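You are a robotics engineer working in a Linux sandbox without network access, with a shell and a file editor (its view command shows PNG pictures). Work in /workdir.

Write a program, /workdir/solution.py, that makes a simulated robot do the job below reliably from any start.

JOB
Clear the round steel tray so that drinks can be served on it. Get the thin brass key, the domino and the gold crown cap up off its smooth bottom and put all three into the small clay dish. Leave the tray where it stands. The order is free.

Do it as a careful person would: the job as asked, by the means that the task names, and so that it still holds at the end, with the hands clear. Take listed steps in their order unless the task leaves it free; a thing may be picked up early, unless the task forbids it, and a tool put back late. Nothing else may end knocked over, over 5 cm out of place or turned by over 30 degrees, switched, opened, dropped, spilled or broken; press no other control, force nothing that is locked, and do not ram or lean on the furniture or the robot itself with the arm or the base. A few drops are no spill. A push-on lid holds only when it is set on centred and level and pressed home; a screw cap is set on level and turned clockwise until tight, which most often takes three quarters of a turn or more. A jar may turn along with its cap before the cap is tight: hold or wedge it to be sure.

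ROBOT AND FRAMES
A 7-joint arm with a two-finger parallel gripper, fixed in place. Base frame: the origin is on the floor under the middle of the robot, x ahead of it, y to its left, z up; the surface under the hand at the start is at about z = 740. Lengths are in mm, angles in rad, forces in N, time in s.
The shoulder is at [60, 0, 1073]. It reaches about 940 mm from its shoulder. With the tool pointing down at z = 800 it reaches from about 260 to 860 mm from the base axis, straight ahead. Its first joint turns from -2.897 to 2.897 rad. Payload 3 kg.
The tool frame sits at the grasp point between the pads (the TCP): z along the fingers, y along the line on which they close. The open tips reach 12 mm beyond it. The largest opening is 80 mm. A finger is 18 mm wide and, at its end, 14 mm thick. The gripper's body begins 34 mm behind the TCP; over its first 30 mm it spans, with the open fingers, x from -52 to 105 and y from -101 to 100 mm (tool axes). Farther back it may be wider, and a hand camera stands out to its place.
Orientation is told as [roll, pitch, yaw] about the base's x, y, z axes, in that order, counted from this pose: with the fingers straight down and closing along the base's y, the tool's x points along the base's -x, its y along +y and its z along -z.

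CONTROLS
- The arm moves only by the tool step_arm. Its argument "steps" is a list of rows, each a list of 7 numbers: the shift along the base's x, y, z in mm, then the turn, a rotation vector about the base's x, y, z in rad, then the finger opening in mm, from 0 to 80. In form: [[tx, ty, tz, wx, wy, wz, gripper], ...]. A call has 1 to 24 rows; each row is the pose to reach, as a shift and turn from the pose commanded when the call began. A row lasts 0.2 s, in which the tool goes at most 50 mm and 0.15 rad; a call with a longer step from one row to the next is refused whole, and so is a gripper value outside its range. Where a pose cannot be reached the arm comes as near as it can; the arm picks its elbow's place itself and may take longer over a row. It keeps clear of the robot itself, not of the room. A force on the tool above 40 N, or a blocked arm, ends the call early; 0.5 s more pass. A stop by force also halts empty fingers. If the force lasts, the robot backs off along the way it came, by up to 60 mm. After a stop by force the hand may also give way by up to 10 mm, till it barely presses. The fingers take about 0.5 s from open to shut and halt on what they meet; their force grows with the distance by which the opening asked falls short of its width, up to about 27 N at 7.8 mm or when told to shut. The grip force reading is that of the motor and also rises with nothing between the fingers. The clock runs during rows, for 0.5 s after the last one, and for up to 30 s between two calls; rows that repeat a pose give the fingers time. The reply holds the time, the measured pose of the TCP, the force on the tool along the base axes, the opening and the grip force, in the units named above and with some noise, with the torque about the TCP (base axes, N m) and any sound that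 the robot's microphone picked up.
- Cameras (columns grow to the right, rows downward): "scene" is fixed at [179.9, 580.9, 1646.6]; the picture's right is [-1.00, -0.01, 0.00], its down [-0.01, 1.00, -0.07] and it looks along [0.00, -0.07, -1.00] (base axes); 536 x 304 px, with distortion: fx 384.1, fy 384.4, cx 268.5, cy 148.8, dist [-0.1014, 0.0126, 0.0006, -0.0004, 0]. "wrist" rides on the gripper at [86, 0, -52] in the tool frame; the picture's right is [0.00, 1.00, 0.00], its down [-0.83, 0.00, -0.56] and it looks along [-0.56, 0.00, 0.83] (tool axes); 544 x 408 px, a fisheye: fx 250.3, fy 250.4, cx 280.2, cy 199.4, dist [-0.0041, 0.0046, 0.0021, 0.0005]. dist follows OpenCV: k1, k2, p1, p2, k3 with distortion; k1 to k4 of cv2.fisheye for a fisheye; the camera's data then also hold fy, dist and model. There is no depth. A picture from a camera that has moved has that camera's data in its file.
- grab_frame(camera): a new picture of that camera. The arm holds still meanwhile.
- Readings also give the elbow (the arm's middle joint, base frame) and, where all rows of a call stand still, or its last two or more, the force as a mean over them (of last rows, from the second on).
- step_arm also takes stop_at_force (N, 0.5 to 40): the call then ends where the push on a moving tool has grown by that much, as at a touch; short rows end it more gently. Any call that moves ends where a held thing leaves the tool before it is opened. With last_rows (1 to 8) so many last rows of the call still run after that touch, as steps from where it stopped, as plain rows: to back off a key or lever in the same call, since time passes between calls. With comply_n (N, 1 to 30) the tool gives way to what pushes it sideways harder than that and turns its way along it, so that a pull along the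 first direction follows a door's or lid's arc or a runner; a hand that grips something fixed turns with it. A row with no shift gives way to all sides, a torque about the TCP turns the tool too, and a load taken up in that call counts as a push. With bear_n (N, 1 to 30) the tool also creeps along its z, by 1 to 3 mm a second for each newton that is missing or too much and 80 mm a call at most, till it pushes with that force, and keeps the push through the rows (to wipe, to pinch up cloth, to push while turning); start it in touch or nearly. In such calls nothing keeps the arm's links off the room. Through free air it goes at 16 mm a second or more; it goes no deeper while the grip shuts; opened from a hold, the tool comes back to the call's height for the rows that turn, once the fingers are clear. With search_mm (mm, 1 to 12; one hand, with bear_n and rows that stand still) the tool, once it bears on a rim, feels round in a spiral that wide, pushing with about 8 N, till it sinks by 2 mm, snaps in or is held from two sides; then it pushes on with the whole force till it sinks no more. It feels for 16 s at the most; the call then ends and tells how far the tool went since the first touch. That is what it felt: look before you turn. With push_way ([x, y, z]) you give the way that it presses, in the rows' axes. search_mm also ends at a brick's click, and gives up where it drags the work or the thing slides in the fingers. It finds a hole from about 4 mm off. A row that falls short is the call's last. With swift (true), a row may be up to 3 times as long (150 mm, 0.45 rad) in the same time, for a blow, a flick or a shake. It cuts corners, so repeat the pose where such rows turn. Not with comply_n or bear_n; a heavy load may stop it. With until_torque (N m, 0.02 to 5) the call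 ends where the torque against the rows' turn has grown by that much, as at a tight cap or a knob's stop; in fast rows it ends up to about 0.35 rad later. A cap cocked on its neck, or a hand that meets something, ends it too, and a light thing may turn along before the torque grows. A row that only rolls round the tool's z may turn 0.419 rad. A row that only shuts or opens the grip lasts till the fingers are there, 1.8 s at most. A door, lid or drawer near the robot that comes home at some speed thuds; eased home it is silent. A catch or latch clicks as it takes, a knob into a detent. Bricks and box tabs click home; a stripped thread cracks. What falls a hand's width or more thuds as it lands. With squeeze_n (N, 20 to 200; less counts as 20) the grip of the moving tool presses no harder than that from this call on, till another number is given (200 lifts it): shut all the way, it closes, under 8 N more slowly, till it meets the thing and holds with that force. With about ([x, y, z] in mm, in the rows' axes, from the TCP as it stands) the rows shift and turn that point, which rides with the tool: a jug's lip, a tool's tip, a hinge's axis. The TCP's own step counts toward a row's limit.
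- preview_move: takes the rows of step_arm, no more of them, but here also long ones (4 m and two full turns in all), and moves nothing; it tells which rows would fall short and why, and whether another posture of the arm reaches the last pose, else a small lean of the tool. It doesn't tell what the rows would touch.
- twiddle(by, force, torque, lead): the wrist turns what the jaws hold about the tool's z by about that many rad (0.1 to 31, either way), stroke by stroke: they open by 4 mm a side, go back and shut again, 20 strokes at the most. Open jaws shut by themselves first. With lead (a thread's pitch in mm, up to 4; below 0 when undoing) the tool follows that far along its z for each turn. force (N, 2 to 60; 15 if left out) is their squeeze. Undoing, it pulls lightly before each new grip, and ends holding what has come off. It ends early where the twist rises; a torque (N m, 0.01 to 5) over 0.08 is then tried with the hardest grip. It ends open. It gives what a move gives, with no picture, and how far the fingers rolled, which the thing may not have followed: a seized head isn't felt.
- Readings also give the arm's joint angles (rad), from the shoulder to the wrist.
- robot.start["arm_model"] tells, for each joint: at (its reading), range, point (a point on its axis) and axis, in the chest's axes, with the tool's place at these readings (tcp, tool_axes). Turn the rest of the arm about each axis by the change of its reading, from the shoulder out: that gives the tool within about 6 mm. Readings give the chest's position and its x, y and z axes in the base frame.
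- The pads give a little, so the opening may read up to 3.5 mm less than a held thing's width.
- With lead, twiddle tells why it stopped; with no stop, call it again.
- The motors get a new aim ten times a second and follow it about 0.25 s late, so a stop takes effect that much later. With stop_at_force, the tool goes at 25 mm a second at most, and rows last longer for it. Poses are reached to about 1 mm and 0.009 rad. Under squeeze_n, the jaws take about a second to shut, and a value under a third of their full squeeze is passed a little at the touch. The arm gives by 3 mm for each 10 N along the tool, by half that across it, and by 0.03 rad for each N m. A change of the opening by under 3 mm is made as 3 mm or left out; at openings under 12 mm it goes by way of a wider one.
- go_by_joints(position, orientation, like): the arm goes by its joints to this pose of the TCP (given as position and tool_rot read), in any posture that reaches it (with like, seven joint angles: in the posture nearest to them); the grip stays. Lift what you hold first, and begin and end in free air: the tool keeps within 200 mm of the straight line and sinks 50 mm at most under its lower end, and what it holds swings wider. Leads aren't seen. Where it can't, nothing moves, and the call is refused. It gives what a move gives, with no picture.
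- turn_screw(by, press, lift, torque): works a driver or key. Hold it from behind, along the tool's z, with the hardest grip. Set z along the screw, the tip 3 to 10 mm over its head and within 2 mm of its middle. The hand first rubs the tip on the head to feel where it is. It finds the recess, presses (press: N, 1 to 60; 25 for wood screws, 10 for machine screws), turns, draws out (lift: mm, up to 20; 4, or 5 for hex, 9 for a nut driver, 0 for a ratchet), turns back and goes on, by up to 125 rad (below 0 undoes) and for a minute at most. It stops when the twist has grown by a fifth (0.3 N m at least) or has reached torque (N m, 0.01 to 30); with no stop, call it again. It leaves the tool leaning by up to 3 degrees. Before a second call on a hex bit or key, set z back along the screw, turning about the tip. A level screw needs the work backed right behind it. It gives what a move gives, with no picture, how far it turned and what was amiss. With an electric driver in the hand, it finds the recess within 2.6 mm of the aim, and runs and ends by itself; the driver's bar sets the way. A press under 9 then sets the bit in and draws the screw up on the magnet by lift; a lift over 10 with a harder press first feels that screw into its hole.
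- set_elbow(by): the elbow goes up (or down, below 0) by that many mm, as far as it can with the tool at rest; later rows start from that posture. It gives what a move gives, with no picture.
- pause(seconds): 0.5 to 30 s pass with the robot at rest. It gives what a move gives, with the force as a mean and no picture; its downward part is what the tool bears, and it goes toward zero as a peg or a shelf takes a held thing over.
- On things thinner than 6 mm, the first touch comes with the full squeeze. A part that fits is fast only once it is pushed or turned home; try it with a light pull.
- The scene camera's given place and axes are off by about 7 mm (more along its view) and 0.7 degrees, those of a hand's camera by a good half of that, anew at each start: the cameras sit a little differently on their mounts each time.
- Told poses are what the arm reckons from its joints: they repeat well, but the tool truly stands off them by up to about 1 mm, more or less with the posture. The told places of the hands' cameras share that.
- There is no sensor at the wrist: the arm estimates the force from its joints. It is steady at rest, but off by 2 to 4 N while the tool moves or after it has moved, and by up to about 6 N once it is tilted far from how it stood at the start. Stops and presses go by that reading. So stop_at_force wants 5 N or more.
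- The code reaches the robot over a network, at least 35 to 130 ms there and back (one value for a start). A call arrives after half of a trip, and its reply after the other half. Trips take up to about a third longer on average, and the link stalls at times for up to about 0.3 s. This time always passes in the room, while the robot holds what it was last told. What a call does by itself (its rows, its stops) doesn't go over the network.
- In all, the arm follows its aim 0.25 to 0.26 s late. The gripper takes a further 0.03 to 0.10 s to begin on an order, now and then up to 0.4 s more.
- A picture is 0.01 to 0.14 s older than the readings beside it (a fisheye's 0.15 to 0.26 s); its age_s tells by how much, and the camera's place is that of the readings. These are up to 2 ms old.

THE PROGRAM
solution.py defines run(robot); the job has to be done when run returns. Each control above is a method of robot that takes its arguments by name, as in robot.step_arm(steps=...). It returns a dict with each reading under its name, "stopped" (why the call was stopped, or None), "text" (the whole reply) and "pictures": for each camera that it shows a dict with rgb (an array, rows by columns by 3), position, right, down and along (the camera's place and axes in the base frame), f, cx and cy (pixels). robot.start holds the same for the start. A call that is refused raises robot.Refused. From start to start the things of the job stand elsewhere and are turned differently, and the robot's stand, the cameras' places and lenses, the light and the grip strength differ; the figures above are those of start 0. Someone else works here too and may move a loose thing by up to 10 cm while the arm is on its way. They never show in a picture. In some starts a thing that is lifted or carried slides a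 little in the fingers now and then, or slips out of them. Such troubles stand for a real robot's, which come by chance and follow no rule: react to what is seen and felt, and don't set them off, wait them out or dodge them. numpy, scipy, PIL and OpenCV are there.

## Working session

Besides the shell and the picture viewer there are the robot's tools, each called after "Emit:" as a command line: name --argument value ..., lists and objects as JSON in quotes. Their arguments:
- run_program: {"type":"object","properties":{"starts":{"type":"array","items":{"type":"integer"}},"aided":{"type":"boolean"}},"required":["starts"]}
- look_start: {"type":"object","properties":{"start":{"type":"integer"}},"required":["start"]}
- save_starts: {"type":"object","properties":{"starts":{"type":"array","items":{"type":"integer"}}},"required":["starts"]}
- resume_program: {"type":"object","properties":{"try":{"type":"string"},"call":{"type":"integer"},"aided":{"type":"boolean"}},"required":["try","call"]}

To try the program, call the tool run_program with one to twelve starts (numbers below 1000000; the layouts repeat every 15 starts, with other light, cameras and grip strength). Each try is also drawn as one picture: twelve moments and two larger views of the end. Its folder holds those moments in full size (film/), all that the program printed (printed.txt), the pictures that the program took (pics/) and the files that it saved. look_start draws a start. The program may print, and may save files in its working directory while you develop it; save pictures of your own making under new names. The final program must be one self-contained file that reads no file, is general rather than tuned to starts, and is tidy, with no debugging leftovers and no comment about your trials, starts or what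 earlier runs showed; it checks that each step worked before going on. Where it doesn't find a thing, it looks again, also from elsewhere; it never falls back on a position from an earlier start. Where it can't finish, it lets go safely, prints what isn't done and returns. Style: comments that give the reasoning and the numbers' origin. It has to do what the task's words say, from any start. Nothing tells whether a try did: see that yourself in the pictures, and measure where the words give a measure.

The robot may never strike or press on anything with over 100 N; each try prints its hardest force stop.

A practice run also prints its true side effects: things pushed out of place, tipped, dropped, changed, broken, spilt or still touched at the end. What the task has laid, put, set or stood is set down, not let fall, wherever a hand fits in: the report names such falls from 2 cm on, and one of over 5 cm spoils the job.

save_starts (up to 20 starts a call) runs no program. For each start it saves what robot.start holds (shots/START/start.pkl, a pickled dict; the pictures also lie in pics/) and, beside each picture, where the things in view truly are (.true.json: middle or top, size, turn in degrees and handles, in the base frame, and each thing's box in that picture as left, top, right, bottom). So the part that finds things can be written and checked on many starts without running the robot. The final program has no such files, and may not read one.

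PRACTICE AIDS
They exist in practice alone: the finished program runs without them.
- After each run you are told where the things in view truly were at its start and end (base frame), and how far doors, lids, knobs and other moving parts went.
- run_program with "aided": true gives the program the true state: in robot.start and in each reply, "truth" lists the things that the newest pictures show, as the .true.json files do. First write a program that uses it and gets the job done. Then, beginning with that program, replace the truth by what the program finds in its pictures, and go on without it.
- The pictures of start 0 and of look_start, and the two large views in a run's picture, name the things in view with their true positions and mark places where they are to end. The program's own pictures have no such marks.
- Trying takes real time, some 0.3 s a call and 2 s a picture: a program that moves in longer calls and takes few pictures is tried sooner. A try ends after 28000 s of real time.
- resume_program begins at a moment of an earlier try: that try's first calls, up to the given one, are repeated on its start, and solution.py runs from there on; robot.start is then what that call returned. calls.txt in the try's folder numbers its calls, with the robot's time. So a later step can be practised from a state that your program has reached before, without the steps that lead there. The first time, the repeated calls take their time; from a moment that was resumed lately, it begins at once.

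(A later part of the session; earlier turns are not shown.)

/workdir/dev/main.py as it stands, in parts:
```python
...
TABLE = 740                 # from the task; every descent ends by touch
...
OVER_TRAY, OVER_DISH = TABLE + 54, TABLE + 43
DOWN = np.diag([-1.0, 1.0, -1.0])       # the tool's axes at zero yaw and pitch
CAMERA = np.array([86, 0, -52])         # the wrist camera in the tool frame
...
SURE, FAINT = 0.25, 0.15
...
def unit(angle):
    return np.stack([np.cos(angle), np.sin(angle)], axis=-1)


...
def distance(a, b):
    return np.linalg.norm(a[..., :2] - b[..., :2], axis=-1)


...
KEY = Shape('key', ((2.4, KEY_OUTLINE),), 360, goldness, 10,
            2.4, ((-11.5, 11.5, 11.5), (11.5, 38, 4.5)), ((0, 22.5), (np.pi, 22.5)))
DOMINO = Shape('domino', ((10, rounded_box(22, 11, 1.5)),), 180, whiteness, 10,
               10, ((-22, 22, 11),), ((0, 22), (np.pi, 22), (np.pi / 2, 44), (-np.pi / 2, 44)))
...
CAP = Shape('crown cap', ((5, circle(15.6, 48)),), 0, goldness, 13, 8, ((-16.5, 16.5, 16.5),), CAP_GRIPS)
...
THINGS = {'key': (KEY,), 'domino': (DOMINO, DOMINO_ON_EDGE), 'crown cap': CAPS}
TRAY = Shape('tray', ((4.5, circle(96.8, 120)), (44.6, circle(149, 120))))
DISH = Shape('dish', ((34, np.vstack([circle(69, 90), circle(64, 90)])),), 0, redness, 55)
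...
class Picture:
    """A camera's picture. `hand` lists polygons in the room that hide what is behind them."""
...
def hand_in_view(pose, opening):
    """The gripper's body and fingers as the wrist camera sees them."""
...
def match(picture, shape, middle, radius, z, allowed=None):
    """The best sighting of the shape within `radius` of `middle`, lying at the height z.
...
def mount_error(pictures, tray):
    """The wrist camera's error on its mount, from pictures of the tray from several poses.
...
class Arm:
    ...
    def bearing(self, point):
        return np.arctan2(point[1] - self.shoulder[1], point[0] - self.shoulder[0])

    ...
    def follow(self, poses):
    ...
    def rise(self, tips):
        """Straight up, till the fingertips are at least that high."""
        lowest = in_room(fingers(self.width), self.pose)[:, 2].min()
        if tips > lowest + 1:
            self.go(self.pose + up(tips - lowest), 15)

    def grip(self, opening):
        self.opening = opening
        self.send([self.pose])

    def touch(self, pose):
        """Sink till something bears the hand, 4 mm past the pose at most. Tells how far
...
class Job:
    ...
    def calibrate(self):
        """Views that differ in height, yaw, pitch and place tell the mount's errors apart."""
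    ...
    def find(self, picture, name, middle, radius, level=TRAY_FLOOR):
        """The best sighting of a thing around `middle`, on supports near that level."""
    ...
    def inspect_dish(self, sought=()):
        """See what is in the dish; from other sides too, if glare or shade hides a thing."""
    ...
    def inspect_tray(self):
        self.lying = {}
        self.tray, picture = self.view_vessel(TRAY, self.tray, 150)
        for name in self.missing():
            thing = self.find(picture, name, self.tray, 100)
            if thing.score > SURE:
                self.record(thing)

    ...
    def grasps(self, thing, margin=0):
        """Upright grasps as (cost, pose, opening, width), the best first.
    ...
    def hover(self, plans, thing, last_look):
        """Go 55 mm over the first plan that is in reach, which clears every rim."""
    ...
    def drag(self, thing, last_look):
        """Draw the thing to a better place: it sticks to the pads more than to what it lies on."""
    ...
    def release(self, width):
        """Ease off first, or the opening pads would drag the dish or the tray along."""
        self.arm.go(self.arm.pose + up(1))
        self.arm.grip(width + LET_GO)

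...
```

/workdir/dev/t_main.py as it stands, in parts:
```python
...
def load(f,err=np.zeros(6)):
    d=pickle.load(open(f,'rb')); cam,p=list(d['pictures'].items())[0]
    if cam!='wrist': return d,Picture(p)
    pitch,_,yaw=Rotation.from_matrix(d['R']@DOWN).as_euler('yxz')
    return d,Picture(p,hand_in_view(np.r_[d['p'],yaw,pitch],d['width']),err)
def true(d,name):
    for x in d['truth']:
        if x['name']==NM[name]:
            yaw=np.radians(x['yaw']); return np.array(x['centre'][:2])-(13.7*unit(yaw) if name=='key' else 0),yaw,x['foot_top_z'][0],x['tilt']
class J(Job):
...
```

View /workdir/runs/014_start104/film.png

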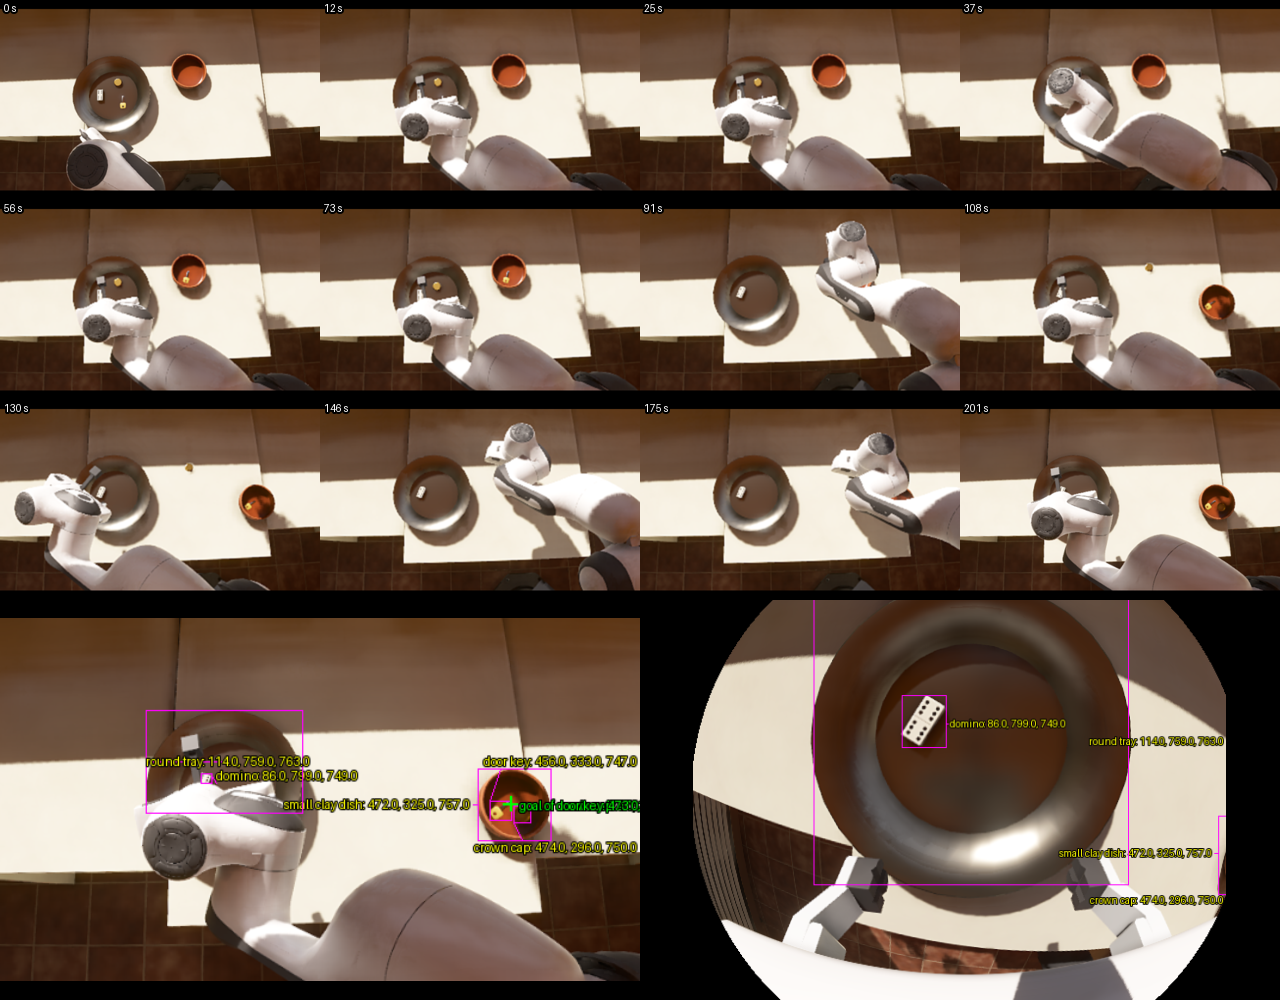

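```bash
cd /workdir; cat dev/mont.py; cat dev/wrap.py; python3 - <<'E'
import cv2, numpy as np, glob, json
fs=sorted(glob.glob('runs/014_start104/pics/*_wrist.png'))
print([f.split('/')[-1][:3] for f in fs])
def mont(ids,out,cols=3):
    ims=[]
    for i in ids:
        im=cv2.imread(f'runs/014_start104/pics/{i:03d}_wrist.png')
        j=json.load(open(f'runs/014_start104/pics/{i:03d}_wrist.json'))
        cv2.putText(im,f"{i} "+str(np.round(j['position']).astype(int)),(5,20),0,0.6,(0,255,0),2)
        ims.append(im)
    while len(ims)%cols: ims.append(np.zeros_like(ims[0]))
    cv2.imwrite(out,np.vstack([np.hstack(ims[k:k+cols]) for k in range(0,len(ims),cols)]))
mont([63,66,77,80,83,92,96,100,103],'m.png')
E
```

```text
import sys, pickle, glob, numpy as np, cv2
out=sys.argv[1]; cols=int(sys.argv[2]); ims=[]
for f in sys.argv[3:]:
    d=pickle.load(open(f,'rb'))
    for k,v in d['pictures'].items():
        im=cv2.resize(v['rgb'][:,:,::-1].copy(),(544,408)); cv2.putText(im,f.split('/')[-2][-8:]+' '+f.split('/')[-1][:-4],(5,400),0,0.6,(0,255,0),2); ims.append(im)
while len(ims)%cols: ims.append(ims[0]*0)
cv2.imwrite(out,np.vstack([np.hstack(ims[i:i+cols]) for i in range(0,len(ims),cols)]))


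# ---- development logging
import time as _t
np.set_printoptions(suppress=True, precision=1, linewidth=200)
_clock=[0]
def _log(cls,name,fmt):
    old=getattr(cls,name)
    def new(self,*a,**k):
        r=old(self,*a,**k); m=fmt(self,r,*a,**k)
        if m: print('%3.0f'%_clock[0],m)
        return r
    setattr(cls,name,new)
def _s(t): return '%s%s %s %.0f z%.0f s%.2f'%(t.shape.name[:3],'' if t.shape in (KEY,DOMINO,CAP) else '*',t.xy,np.degrees(t.yaw)%360,t.z,t.score)
def _p(j,p): return '%s turn %.0f pitch %.0f'%(p[:3],np.degrees(p[3]-j.arm.bearing(p)),np.degrees(p[4]))
def _note(self,r,reply):
    _clock[0]=reply['clock']
    if reply.get('stopped') and 'as much as was asked' not in reply['stopped']: return 'STOP %s %s F%s'%(reply['stopped'][:120],self.pose[:3],reply['contact_force'])
    if 'out of reach' in reply.get('text','') or 'heard' in reply.get('text',''): return 'TEXT '+str([l[:160] for l in reply['text'].split('\n') if 'reach' in l or 'heard' in l])
_log(Arm,'note',_note)
_log(Arm,'can_reach',lambda s,r,g,*f: None if r else 'NOREACH %s turn %.0f pitch %.0f'%(g[:3],np.degrees(g[3]-s.bearing(g)),np.degrees(g[4])))
_log(Arm,'touch',lambda s,r,p:'  touch %.1f w %.1f'%(r,s.width))
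_log(Job,'calibrate',lambda s,r:'cal %s %s'%(s.error[:3],np.degrees(s.error[3:])))
_log(Job,'inspect_dish',lambda s,r,*a:'dish %s: '%s.dish+'; '.join(_s(t)+('' if n in s.confirmed else ' UNSEEN') for n,t in s.placed.items()))
_log(Job,'inspect_tray',lambda s,r:'tray %s: '%s.tray+'; '.join(_s(t) for t in s.lying.values()))
_log(Job,'search_at',lambda s,r,n,spot,*a:'search %s at %s: %s'%(n[:3],spot,_s({**s.placed,**s.lying}[n]) if r else '-'))
_log(Job,'hover',lambda s,r,pl,t,l:'  %s %s %s cost %.1f'%('grasp' if len(r)>2 else 'drag',t.shape.name[:3],_p(s,r[1]),r[0]))
_log(Job,'bring_over_dish',lambda s,r,*a:'  place %s rel %s'%(_p(s,r[0]),r[1].xy-s.dish))
['000', '006', '009', '013', '017', '021', '025', '035', '045', '049', '052', '063', '066', '077', '080', '083', '092', '096', '100', '103', '107', '110', '114', '117', '121', '135', '138', '141', '145', '154', '163', '167']
```

View /workdir/m.png

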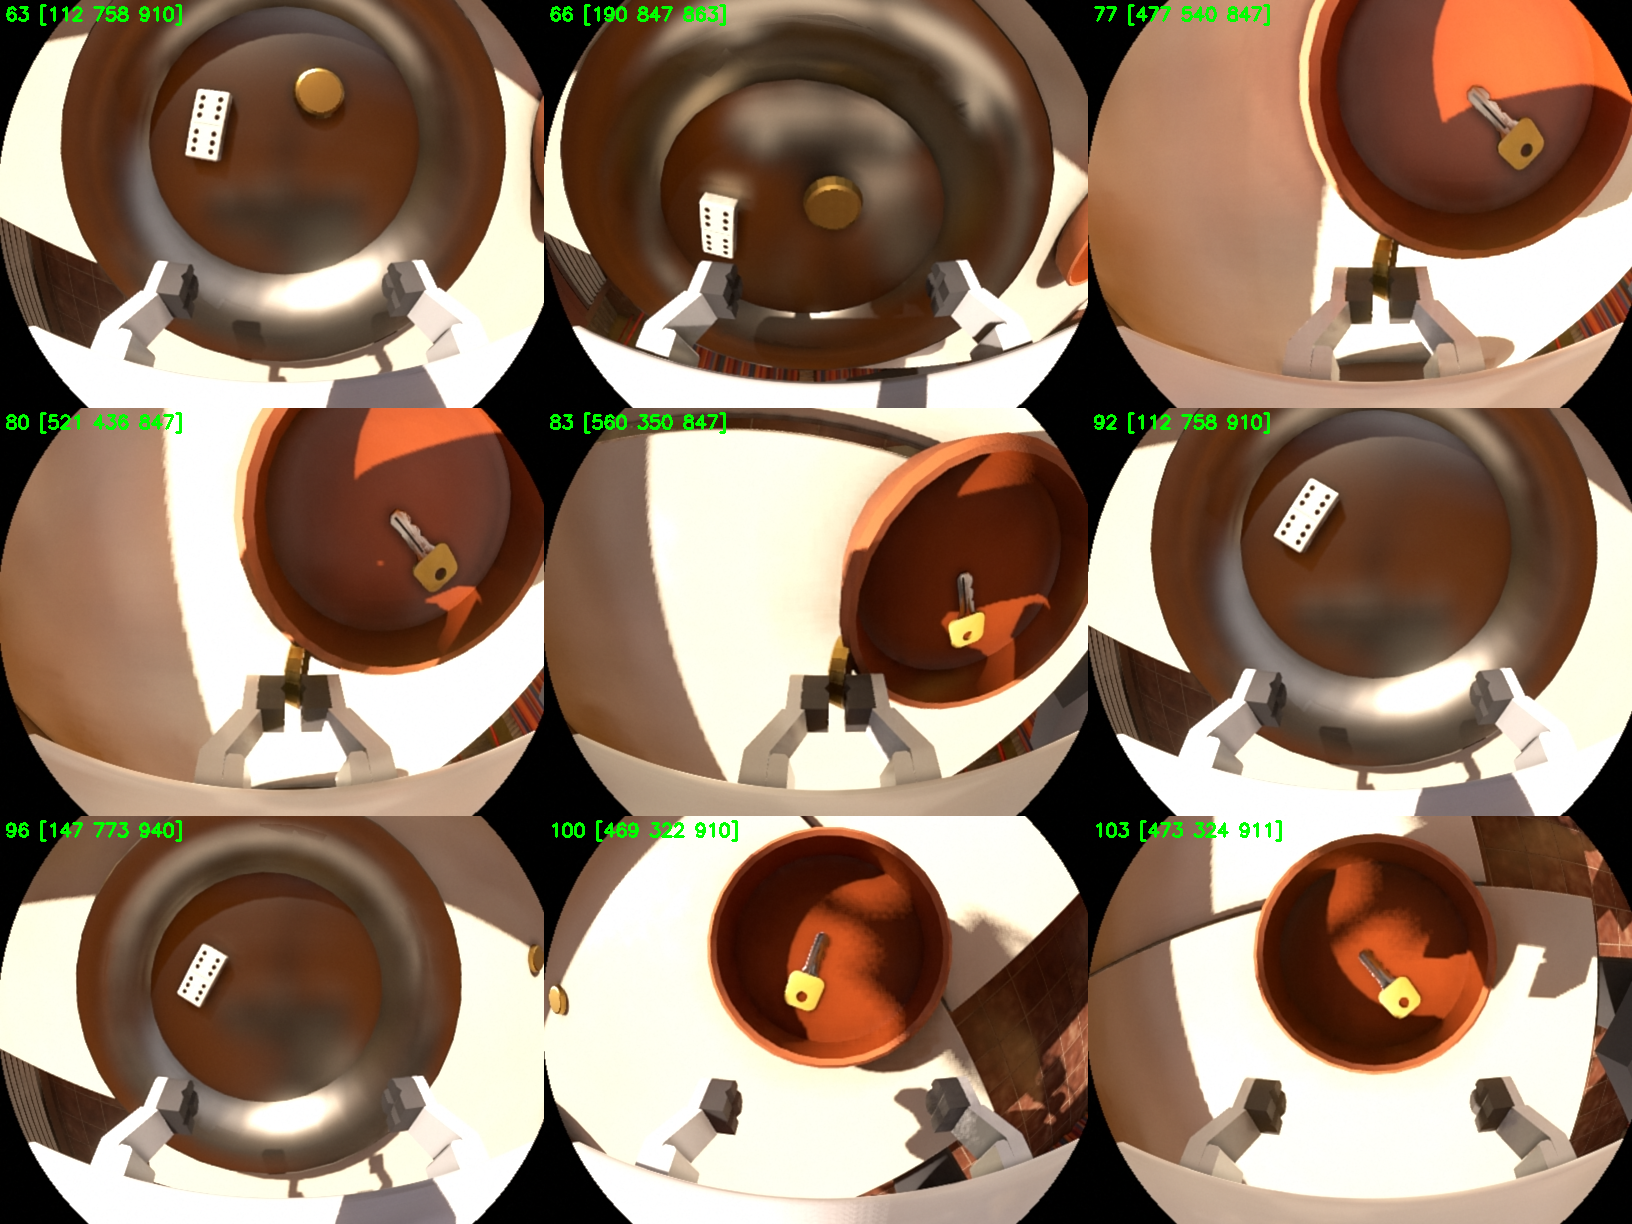

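```bash
cd /workdir; cat > dev/pm.py <<'E'
import cv2, numpy as np, glob, json, sys
run, out, cols = sys.argv[1], sys.argv[2], int(sys.argv[3])
ids = [int(a) for a in sys.argv[4:]] or [int(f.split('/')[-1][:3]) for f in sorted(glob.glob(f'runs/{run}/pics/*_wrist.png'))]
ims=[]
for i in ids:
    im=cv2.imread(f'runs/{run}/pics/{i:03d}_wrist.png')
    j=json.load(open(f'runs/{run}/pics/{i:03d}_wrist.json'))
    cv2.putText(im,f"{i} "+str(np.round(j['position']).astype(int)),(5,20),0,0.6,(0,255,0),2)
    ims.append(im)
while len(ims)%cols: ims.append(np.zeros_like(ims[0]))
m=np.vstack([np.hstack(ims[k:k+cols]) for k in range(0,len(ims),cols)])
if m.shape[1]>1700: m=cv2.resize(m,None,fx=1700/m.shape[1],fy=1700/m.shape[1],interpolation=cv2.INTER_AREA)
cv2.imwrite(out,m)
E
python3 dev/pm.py 014_start104 m.png 4 107 110 114 117 121 135 138 141 145 154 163 167
for s in 101 102; do echo == $s; cat runs/014_start$s/printed.txt; ls runs/014_start$s/pics | grep wrist.png | cut -c1-3 | tr '\n' ' '; echo; awk '{printf "%s:%s:%s ", $1,$2,substr($4,1,4)}' runs/014_start$s/calls.txt; echo; done
```

```text
== 101
Looking again: the crown cap is not held (opening 6.2 mm).
Done: the key, the domino and the crown cap lie in the dish.
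000 006 009 013 017 021 025 035 045 049 053 070 075 085 095 098 102 113 123 127 
1:0.1:grab 2:0.5:prev 3:5.1:step 4:6.8:step 5:6.9:grab 6:7.0:prev 7:8.8:step 8:9.0:grab 9:9.1:prev 10:12.5:step 11:12.7:grab 12:14.2:grab 13:14.6:prev 14:17.8:step 15:17.9:grab 16:20.3:prev 17:23.6:step 18:23.7:grab 19:27.4:prev 20:29.5:step 21:29.6:grab 22:31.5:step 23:34.1:step 24:36.7:step 25:38.0:step 26:39.8:step 27:40.3:prev 28:44.3:step 29:44.4:grab 30:46.5:step 31:49.2:step 32:50.5:step 33:51.7:step 34:53.6:step 35:53.7:prev 36:55.5:step 37:55.7:grab 38:58.3:prev 39:61.5:step 40:61.7:grab 41:64.3:prev 42:66.3:step 43:66.5:grab 44:67.8:step 45:70.4:step 46:72.8:step 47:74.1:step 48:75.9:step 49:77.3:step 50:78.5:step 51:80.5:step 52:81.8:step 53:83.2:step 54:84.6:step 55:84.7:prev 56:86.8:step 57:86.9:grab 58:89.5:prev 59:92.4:step 60:92.5:grab 61:93.8:step 62:96.4:step 63:99.2:step 64:100.4:step 65:102.3:step 66:102.8:prev 67:107.2:step 68:107.3:grab 69:109.5:step 70:112.1:step 71:113.4:step 72:114.6:step 73:116.4:step 74:116.6:prev 75:119.8:step 76:119.9:grab 77:122.6:prev 78:125.8:step 79:126.0:grab 80:128.1:prev 81:130.2:step 82:130.3:grab 83:131.7:step 84:134.4:step 85:136.9:step 86:138.4:step 87:140.2:step 88:140.8:prev 89:145.5:step 90:146.9:step 91:147.0:grab 92:149.1:step 93:151.6:step 94:152.8:step 95:154.2:step 96:156.1:step 97:156.2:prev 98:160.8:step 99:162.1:step 100:162.2:grab 101:164.8:prev 102:168.1:step 103:168.2:grab 104:170.3:step 
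== 102
Looking again: stopped in row 1: the force on the tool passed its limit at 40 N (the readings are from after the stop); the commanded pose is now the measured one.
Done: the key, the domino and the crown cap lie in the dish.
000 006 009 013 017 020 024 028 038 048 052 055 065 069 079 091 094 098 108 111 121 124 143 155 164 167 
1:0.1:grab 2:0.4:prev 3:4.9:step 4:6.3:step 5:6.4:grab 6:6.5:prev 7:8.2:step 8:8.3:grab 9:8.4:prev 10:11.8:step 11:11.8:grab 12:13.3:grab 13:13.5:prev 14:16.0:step 15:16.1:grab 16:16.3:prev 17:17.6:step 18:17.7:grab 19:19.9:prev 20:22.3:step 21:22.3:grab 22:25.8:prev 23:27.6:step 24:27.7:grab 25:29.1:step 26:31.7:step 27:34.2:step 28:35.4:step 29:37.1:step 30:37.6:prev 31:40.5:step 32:40.6:grab 33:42.6:step 34:45.0:step 35:46.2:step 36:47.4:step 37:49.1:step 38:49.2:prev 39:51.0:step 40:51.0:grab 41:53.5:prev 42:55.9:step 43:56.0:grab 44:58.8:prev 45:60.4:step 46:60.5:grab 47:61.6:step 48:64.2:step 49:66.6:step 50:70.2:step 51:71.8:step 52:71.8:prev 53:73.2:step 54:73.3:grab 55:75.8:prev 56:77.6:step 57:77.6:grab 58:79.0:step 59:81.7:step 60:84.3:step 61:85.7:step 62:87.5:step 63:87.9:prev 64:92.2:step 65:92.3:grab 66:94.3:step 67:96.7:step 68:97.9:step 69:99.2:step 70:101.0:step 71:101.1:prev 72:105.6:step 73:106.8:step 74:106.9:grab 75:109.4:prev 76:111.8:step 77:111.9:grab 78:114.0:prev 79:115.5:step 80:115.6:grab 81:116.9:step 82:119.5:step 83:122.3:step 84:125.9:step 85:127.5:step 86:127.5:prev 87:128.9:step 88:129.0:grab 89:131.0:prev 90:132.6:step 91:132.6:grab 92:133.9:step 93:136.6:step 94:138.8:step 95:141.2:step 96:142.8:step 97:142.8:prev 98:144.4:step 99:144.5:grab 100:146.5:prev 101:148.2:step 102:148.3:grab 103:149.6:step 104:152.2:step 105:154.8:step 106:156.3:step 107:157.0:step 108:158.2:step 109:159.9:step 110:161.1:step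 111:163.8:step 112:166.2:step 113:167.4:step 114:168.6:step 115:170.3:step 116:170.4:prev 117:172.2:step 118:172.2:grab 119:174.3:prev 120:176.1:step 121:177.3:step 122:179.9:step 123:182.5:step 124:183.7:step 125:185.4:step 126:185.9:prev 127:189.5:step 128:189.5:grab 129:191.5:step 130:193.8:step 131:195.0:step 132:196.2:step 133:197.9:step 134:198.0:prev 135:201.2:step 136:201.2:grab 137:203.7:prev 138:206.1:step 139:206.1:grab 140:208.4:step 
```

View /workdir/m.png

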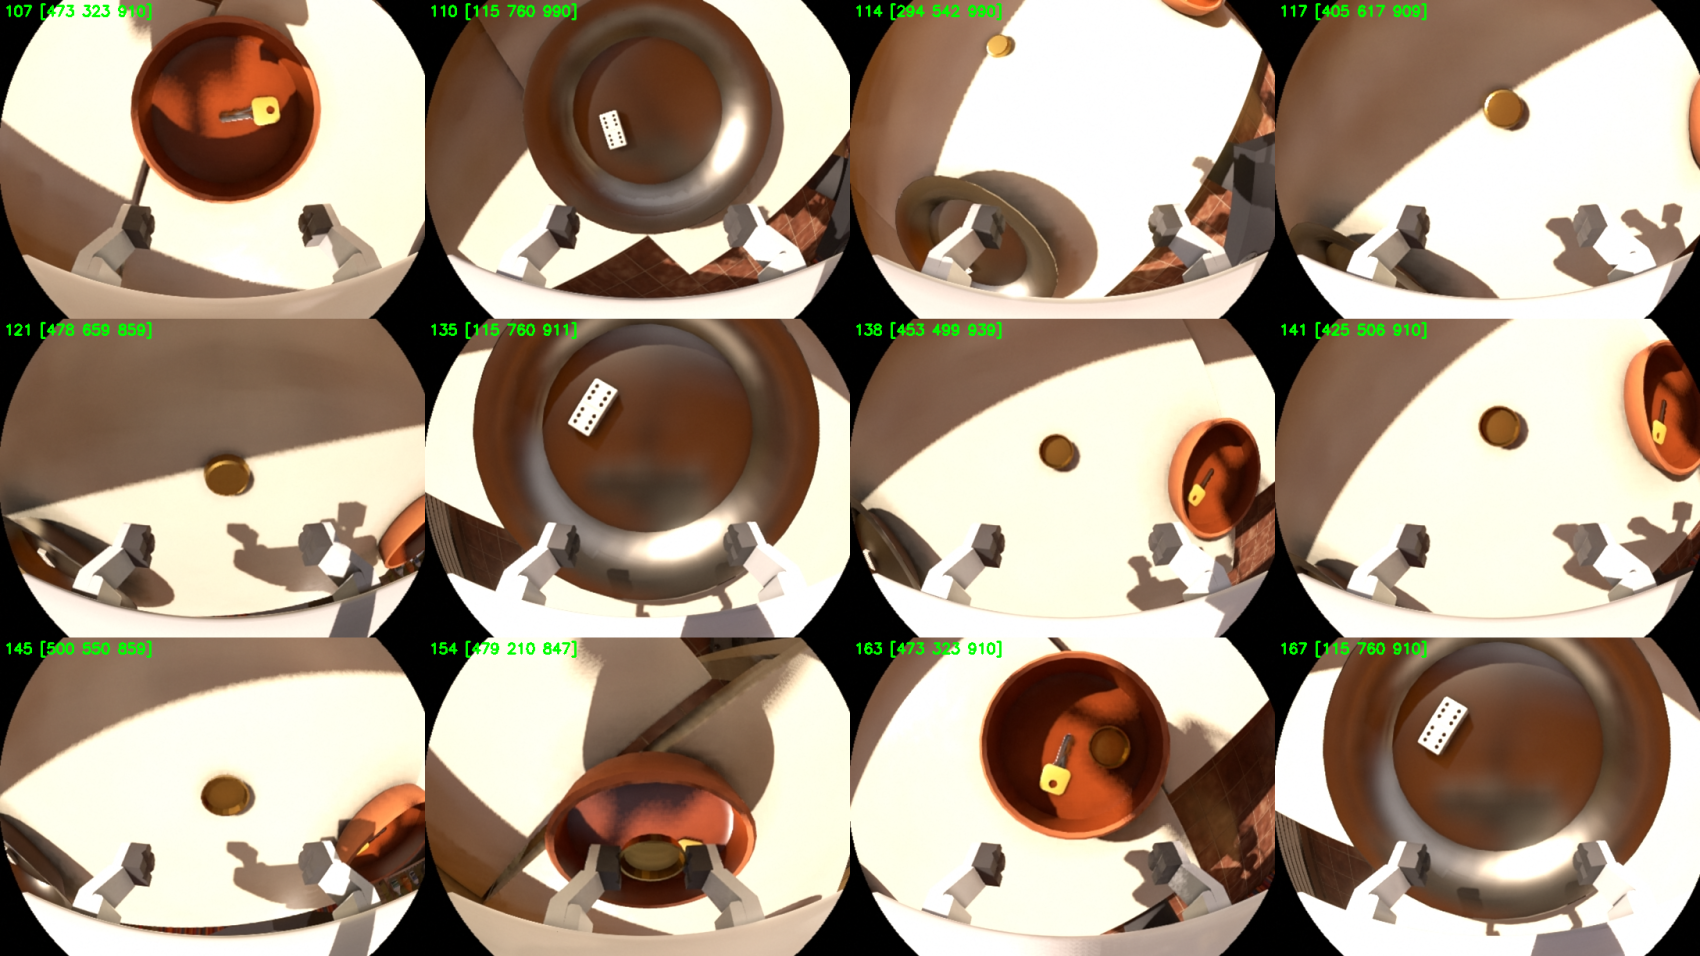

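```bash
cd /workdir; cat dev/t_cap.py; cat dev/t_main.py; cat runs/014_start104/pics/163_wrist.json | head -c 900
```

```text
from t_main import *
import json,re
data=[]
for run in sorted(glob.glob('runs/012_*')+glob.glob('runs/011_*')):
    txt=open(run+'/printed.txt').read()
    m=re.search(r'cal \[(.*?)\] \[(.*?)\]',txt); err=np.r_[np.array(m[1].split(),float),np.radians(np.array(m[2].split(),float))]
    caps={(round(float(a)/6),round(float(b)/6),z):(np.array([float(a),float(b)]),int(z)) for a,b,z in re.findall(r'cro\*? \[ *([\d.]+) +([\d.]+) *\] 0 z(\d+)',txt)}
    for f in sorted(glob.glob(run+'/pics/*wrist.png')):
        d=json.load(open(f[:-3]+'json')); d={k:(np.array(v) if isinstance(v,list) else v) for k,v in d.items()}
        d['rgb']=cv2.imread(f)[:,:,::-1]; p=Picture(d,(),err)
        if not 895<p.position[2]<925: continue
        best=best_of([match(p,sh,xy,6,z) for xy,z in caps.values() if distance(xy,p.position)<110 for sh in (CAP,CAP_UPTURNED)]+[Sighting(CAP,np.zeros(2),0)])
        if best.score>0.3: data.append((p,best.xy,best.z))
print(len(data)); data=data[::2]
for h in (2,4,6,8):
    o=[]
    for r in (14,14.5,15,15.5,16,16.5,17):
        sh=replace(CAP,outlines=((h,circle(r,48)),)); S=np.array([match(p,sh,xy,6,z).score for p,xy,z in data]); o.append('%.2f/%.2f'%(S.mean(),np.percentile(S,10)))
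    print(h,*o)
ims=[]
for p,xy,z in data[:32]:
    g=xy+(np.dstack(np.indices((200,200))[::-1])-100)*0.25
    ims.append(p.sample(p.project(np.dstack([g,np.full((200,200),z+6)])))[0][:,:,::-1].astype(np.uint8))
while len(ims)%8: ims.append(ims[0]*0)
cv2.imwrite('m.png',np.vstack([np.hstack(ims[i:i+8]) for i in range(0,len(ims),8)]))
import sys, glob, pickle, time; sys.path.insert(0,'/workdir/dev')
from main import *
np.set_printoptions(suppress=True, precision=1, linewidth=200)
NM={'key':'door key','domino':'domino','crown cap':'crown cap','tray':'round tray','dish':'small clay dish'}
def load(f,err=np.zeros(6)):
    d=pickle.load(open(f,'rb')); cam,p=list(d['pictures'].items())[0]
    if cam!='wrist': return d,Picture(p)
    pitch,_,yaw=Rotation.from_matrix(d['R']@DOWN).as_euler('yxz')
    return d,Picture(p,hand_in_view(np.r_[d['p'],yaw,pitch],d['width']),err)
def true(d,name):
    for x in d['truth']:
        if x['name']==NM[name]:
            yaw=np.radians(x['yaw']); return np.array(x['centre'][:2])-(13.7*unit(yaw) if name=='key' else 0),yaw,x['foot_top_z'][0],x['tilt']
class J(Job):
    def __init__(s): s.lying={}; s.placed={}; s.confirmed=set()
if __name__=='__main__':
  for run in sorted(sys.argv[1:]):
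    L=[load(f) for f in sorted(glob.glob(run+'/v0[123]*.pkl'))]
    tray=(true(L[0][0],'tray') or (true(L[0][0],'domino')[0]+[35,-35],))[0]; t0=time.time()
    err=mount_error([p for _,p in L],tray+[12,-12]); print(run,err[:3],np.degrees(err[3:]),'%.1f'%(time.time()-t0))
    j=J(); j.tray=tray
    for f in sorted(glob.glob(run+'/v*.pkl')):
        tag=f.split('_')[-1][:-4]; d,p=load(f,err); o=[]
        if true(d,'dish'): j.dish=true(d,'dish')[0]
        elif not hasattr(j,'dish'): j.dish=np.zeros(2)
        if tag in('dish','indish'):
            s=match(p,DISH,j.dish+20,130,TABLE); o.append('DISH %.2f/%.1f'%(s.score,distance(s.xy,j.dish)))
        if tag in ('mid','empty','indish'):
            c,r=(j.dish,52) if tag=='indish' else (j.tray,100)
            for n in THINGS:
                t=true(d,n); s=j.find(p,n,c,r); there=t is not None and distance(t[0],c)<r
                o.append('%s%s %.2f%s'%('+' if there else '-',n[:3],s.score,'/%.1f%s'%(distance(s.xy,t[0]),'' if s.shape is THINGS[n][0] else '*') if there else ''))
                if tag=='empty' or f.endswith('v03_mid.pkl'): o.append('(fl %.2f)'%j.find(p,n,c,149,FLANGE).score)
        if tag=='pre':
            for n in THINGS:
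                t=true(d,n)
                if t is not None and distance(t[0],d['p'])<12:
                    s=match(p,THINGS[n][0],t[0],10,t[2]); o.append('%s %.2f/%.1f yaw %.0f'%(n[:3],s.score,distance(s.xy,t[0]),np.degrees(s.yaw-t[1])))
        if o: print('  ',f.split('/')[-1][:-4],*o)
{"position": [473.0, 323.2, 909.7], "right": [0.1372, -0.9906, -0.0007], "down": [-0.9682, -0.1342, 0.2109], "along": [-0.2091, -0.0283, -0.9775], "f": 250.3, "cx": 280.2, "cy": 199.4, "fy": 250.4, "dist": [-0.0041, 0.0046, 0.0021, 0.0005], "model": "fisheye", "age_s": 0.176}
```

```bash
cd /workdir; cat > dev/t_run.py <<'E'
from t_main import *
import json
def pic(run,i,err=np.zeros(6),opening=80):
    f=f'/workdir/runs/{run}/pics/{i:03d}_wrist.png'
    d=json.load(open(f[:-3]+'json')); d={k:(np.array(v) if isinstance(v,list) else v) for k,v in d.items()}
    d['rgb']=cv2.imread(f)[:,:,::-1]
    # tool axes from the camera's
    cam=np.array([[0,1,0],[-0.83,0,-0.56],[-0.56,0,0.83]]); cam/=np.linalg.norm(cam,axis=1,keepdims=True)
    A=np.array([d['right'],d['down'],d['along']]).T@cam
    tcp=d['position']-A@CAMERA
    pitch,_,yaw=Rotation.from_matrix(A@DOWN).as_euler('yxz')
    return Picture(d,hand_in_view(np.r_[tcp,yaw,pitch],opening),err)
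def ids(run): return [int(f.split('/')[-1][:3]) for f in sorted(glob.glob(f'/workdir/runs/{run}/pics/*_wrist.png'))]
def calib(run):
    P=[pic(run,i) for i in ids(run)[1:4]]
    tray=match(P[2],TRAY,P[2].position[:2],60,TABLE).xy
    err=mount_error(P,tray); return err,match(P[2],TRAY,tray,30,TABLE).xy
def S(t): return '%s%s %s %.0f s%.2f'%(t.shape.name[:3],'' if t.shape in (KEY,DOMINO,CAP) else '*',t.xy,np.degrees(t.yaw)%360,t.score)
if __name__=='__main__':
  for run in sys.argv[1:]:
    err,tray=calib(run); j=J(); j.tray=tray; j.dish=np.zeros(2); print(run,tray)
    for i in ids(run)[3:]:
        p=pic(run,i,err)
        if not 900<p.position[2]<920: continue
        d=match(p,DISH,p.position[:2],40,TABLE)
        if d.score>SURE:
            j.dish=d.xy; print(i,'dish',d.xy,*[S(j.find(p,n,j.dish,52)) for n in THINGS],sep=' | ')
        elif distance(p.position,tray)<40:
            print(i,'tray',*[S(j.find(p,n,j.tray,100)) for n in THINGS],sep=' | ')
E
cd dev; python3 t_run.py 014_start104
```

```text
014_start104 [111.  757.8]
13 | tray | key [107.9 698.8] 44 s0.55 | dom [ 75.4 793.8] 45 s0.62 | cro [160.8 780.3] 0 s0.60
17 | dish | [382.9 601.7] | key [297.4 516.2] 294 s0.00 | dom [304.  522.8] 114 s0.00 | cro [312.4 531.2] 0 s0.00
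21 | tray | key [107.7 699.4] 44 s0.54 | dom [ 75.  794.4] 45 s0.62 | cro [160.5 781.1] 0 s0.59
45 | dish | [382.8 601.5] | key [354.  587.7] 25 s0.56 | dom [350.1 597.3] 117 s0.00 | cro* [353.6 584.7] 0 s0.00
49 | tray | key [ 81.3 843. ] 344 s0.08 | dom [ 76.4 793.8] 45 s0.62 | cro [161.8 779.6] 0 s0.56
63 | tray | key [ 80.9 843.1] 338 s0.09 | dom [ 75.6 793.8] 45 s0.63 | cro [146.7 772.8] 0 s0.55
92 | tray | key [ 68.4 841.5] 176 s0.05 | dom [ 86.1 799.2] 23 s0.59 | cro* [ 60.  818.7] 0 s0.00
100 | dish | [472.8 323.4] | key [442.6 336.6] 351 s0.53 | dom* [456.4 331.8] 171 s0.25 | cro* [440.7 335.1] 0 s0.00
103 | dish | [472.9 322.7] | key [442.6 336.1] 350 s0.52 | dom* [458.3 332.2] 170 s0.23 | cro* [440.8 334.4] 0 s0.00
107 | dish | [472.7 322.7] | key [442.5 335.9] 350 s0.55 | dom* [459.  332.6] 164 s0.20 | cro* [440.6 334.4] 0 s0.00
135 | tray | key [ 74.7 780.9] 15 s0.00 | dom [ 86.4 799.2] 22 s0.60 | cro* [ 73.5 823.5] 0 s0.00
163 | dish | [473.1 323. ] | key [442.6 336.3] 350 s0.55 | dom* [457.1 331.9] 171 s0.21 | cro* [475.2 295. ] 0 s0.41
167 | tray | key [ 86.  845.6] 339 s0.08 | dom [ 86.1 799.5] 23 s0.57 | cro* [ 76.2 841.8] 0 s0.00
```

```bash
cd /workdir; cat dev/fake.py | head -60; python3 dev/pm.py 014_start101 m.png 3 049 053 070 075 085 123; python3 - <<'E'
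import json,glob
print(open(glob.glob('/workdir/shots/0/*wrist*.true.json')[0] if glob.glob('/workdir/shots/0/*wrist*.true.json') else glob.glob('/workdir/shots/*/*/*.true.json')[0]).read()[:1500])
E
```

```text
# ---- practice only: let each thing go once on its way, and misplace the believed dish once
_done=set(); _carry=Job.carry; _bring=Job.bring_over_dish; _cur=[None]; _truth={}
_n0=Arm.note
def _n(self,reply):
    for x in reply.get('truth',[]): _truth[x['name']]=x
    return _n0(self,reply)
Arm.note=_n
def _b(self,thing,grasp,width):
    _cur[0]=thing.shape.name
    return _bring(self,thing,grasp,width)
def _c(self,pose):
    name=_cur[0]
    if name in _done: return _carry(self,pose)
    _done.add(name); rng=np.random.default_rng(int(abs(self.robot.start['position'][0])*10)+len(name)+SEED)
    follow=self.arm.follow
    def cut(way):
        self.arm.follow=follow
        full=np.vstack([np.linspace(a,b,6)[1:] for a,b in zip([self.arm.pose,*way[:-1]],way)])
        dt,dd=distance(full,self.tray),distance(full,self.dish); kind=rng.choice(KINDS)
        k={'wall':np.abs(dt-rng.uniform(88,112)),'flange':np.abs(dt-rng.uniform(118,146)),'edge':np.abs(dt-rng.uniform(150,175)),'table':np.abs(dd-rng.uniform(85,120)),'rim':np.abs(dd-rng.uniform(55,80)),'dish':np.abs(dd-rng.uniform(35,50))}[kind].argmin()
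        follow(np.array([*way[:k//5],full[k]])); self.arm.grip(60); self.arm.grip(0)
        print('DROP',name,kind,'tray %.0f dish %.0f'%(dt[k],dd[k]))
        raise Trouble('dropped')
    self.arm.follow=cut
    return _carry(self,pose)
Job.carry=_c; Job.bring_over_dish=_b
_s0=Job.search
def _se(self,name):
    r=_s0(self,name); x=_truth.get({'key':'door key'}.get(name,name))
    print('   truth',x and (x['centre'],x['yaw'],x['tilt'])); return r
Job.search=_se
SEED=0; KINDS=['wall','flange','flange','edge','table','table','rim','dish']
{"time_s": 0.0, "things": [{"name": "domino", "centre": [124.0, 673.0, 749.0], "size": [44.0, 22.0, 10.0], "yaw": 45.0, "tilt": 0, "foot_top_z": [744.0, 754.0], "box": [489, -28, 527, 21]}, {"name": "small clay dish", "centre": [282.0, 375.0, 757.0], "size": [136.0, 138.0, 35.0], "yaw": -99.0, "tilt": 0, "foot_top_z": [740.0, 775.0], "box": [281, -10, 404, 107]}, {"name": "crown cap", "centre": [210.0, 660.0, 748.0], "size": [33.0, 34.0, 8.0], "yaw": 45.0, "tilt": 0, "foot_top_z": [744.0, 752.0], "box": [485, 24, 512, 57]}, {"name": "door key", "centre": [167.0, 589.0, 745.0], "size": [50.0, 23.0, 2.0], "yaw": 45.0, "tilt": 0, "foot_top_z": [744.0, 746.0], "box": [453, -18, 482, 20]}]}
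```

View /workdir/m.png

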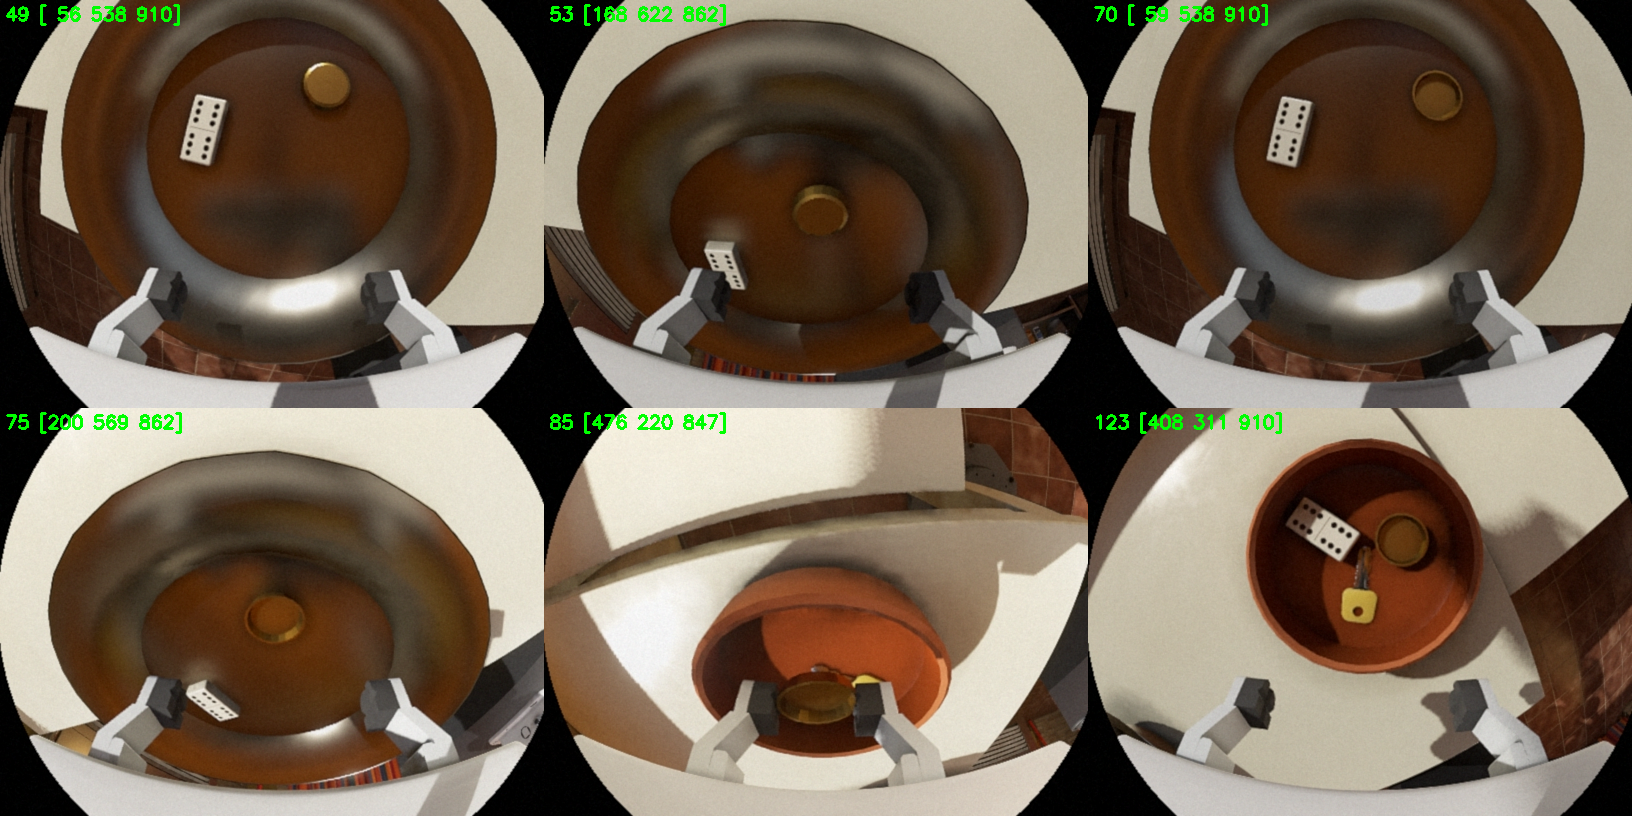

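```bash
cd /workdir; cat > dev/exp1.py <<'E'

np.set_printoptions(suppress=True, precision=1, linewidth=200)
_truth={}; _last=[None]
_n0=Arm.note
def _n(self,reply):
    for x in reply.get('truth',[]): _truth[x['name']]=x
    _last[0]=reply
    return _n0(self,reply)
Arm.note=_n
def tell(job,tag,name='crown cap'):
    r=job.robot.grab_frame(camera='wrist'); x=[x for x in r['truth'] if x['name']==name]
    x=x[0] if x else None
    print('%-8s t%.1f w%.1f gf%.1f tips %.1f'%(tag,_last[0]['clock'],job.arm.width,_last[0]['grip_force'],job.arm.pose[2]-12), x and (np.array(x['centre'][:2])-job.arm.pose[:2],x['foot_top_z'],x['tilt']), job.arm.stopped or '')
def run(robot):
    job=Job(robot); arm=job.arm
    job.calibrate(); job.inspect_dish()
    for shut in SHUTS:
        job.inspect_tray()
        thing=job.lying.get('crown cap')
        if thing is None: print('no cap'); return
        plans=job.grasps(thing)
        if not plans:
            try: job.drag(thing,False)
            except Trouble as t: print(t); arm.rise(OVER_TRAY+5)
            job.inspect_tray(); thing=job.lying['crown cap']; plans=job.grasps(thing)
        _,grasp,opening,width=job.hover(plans,thing,False)
        arm.grip(opening); h=arm.touch(grasp); print('--- shut',shut,'touch %.1f'%h)
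        arm.grip(shut); tell(job,'shut')
        try:
            arm.rise(OVER_TRAY); tell(job,'risen')
            top=arm.pose.copy()
            for k in range(3):
                mid=np.r_[job.tray-20*unit(arm.bearing(job.tray)),top[2:]]
                arm.follow(np.vstack([np.linspace(top,mid,5)[1:],np.linspace(mid,top,5)[1:]])); tell(job,'moved')
            arm.touch(grasp); tell(job,'down')
        except Trouble as t:
            tell(job,'TROUBLE')
        job.release(max(arm.width,33)); arm.rise(OVER_TRAY+5); tell(job,'after')
SHUTS=[30,27,0,0]
E
cat dev/main.py dev/exp1.py > solution.py
```

```text
(no output)
```

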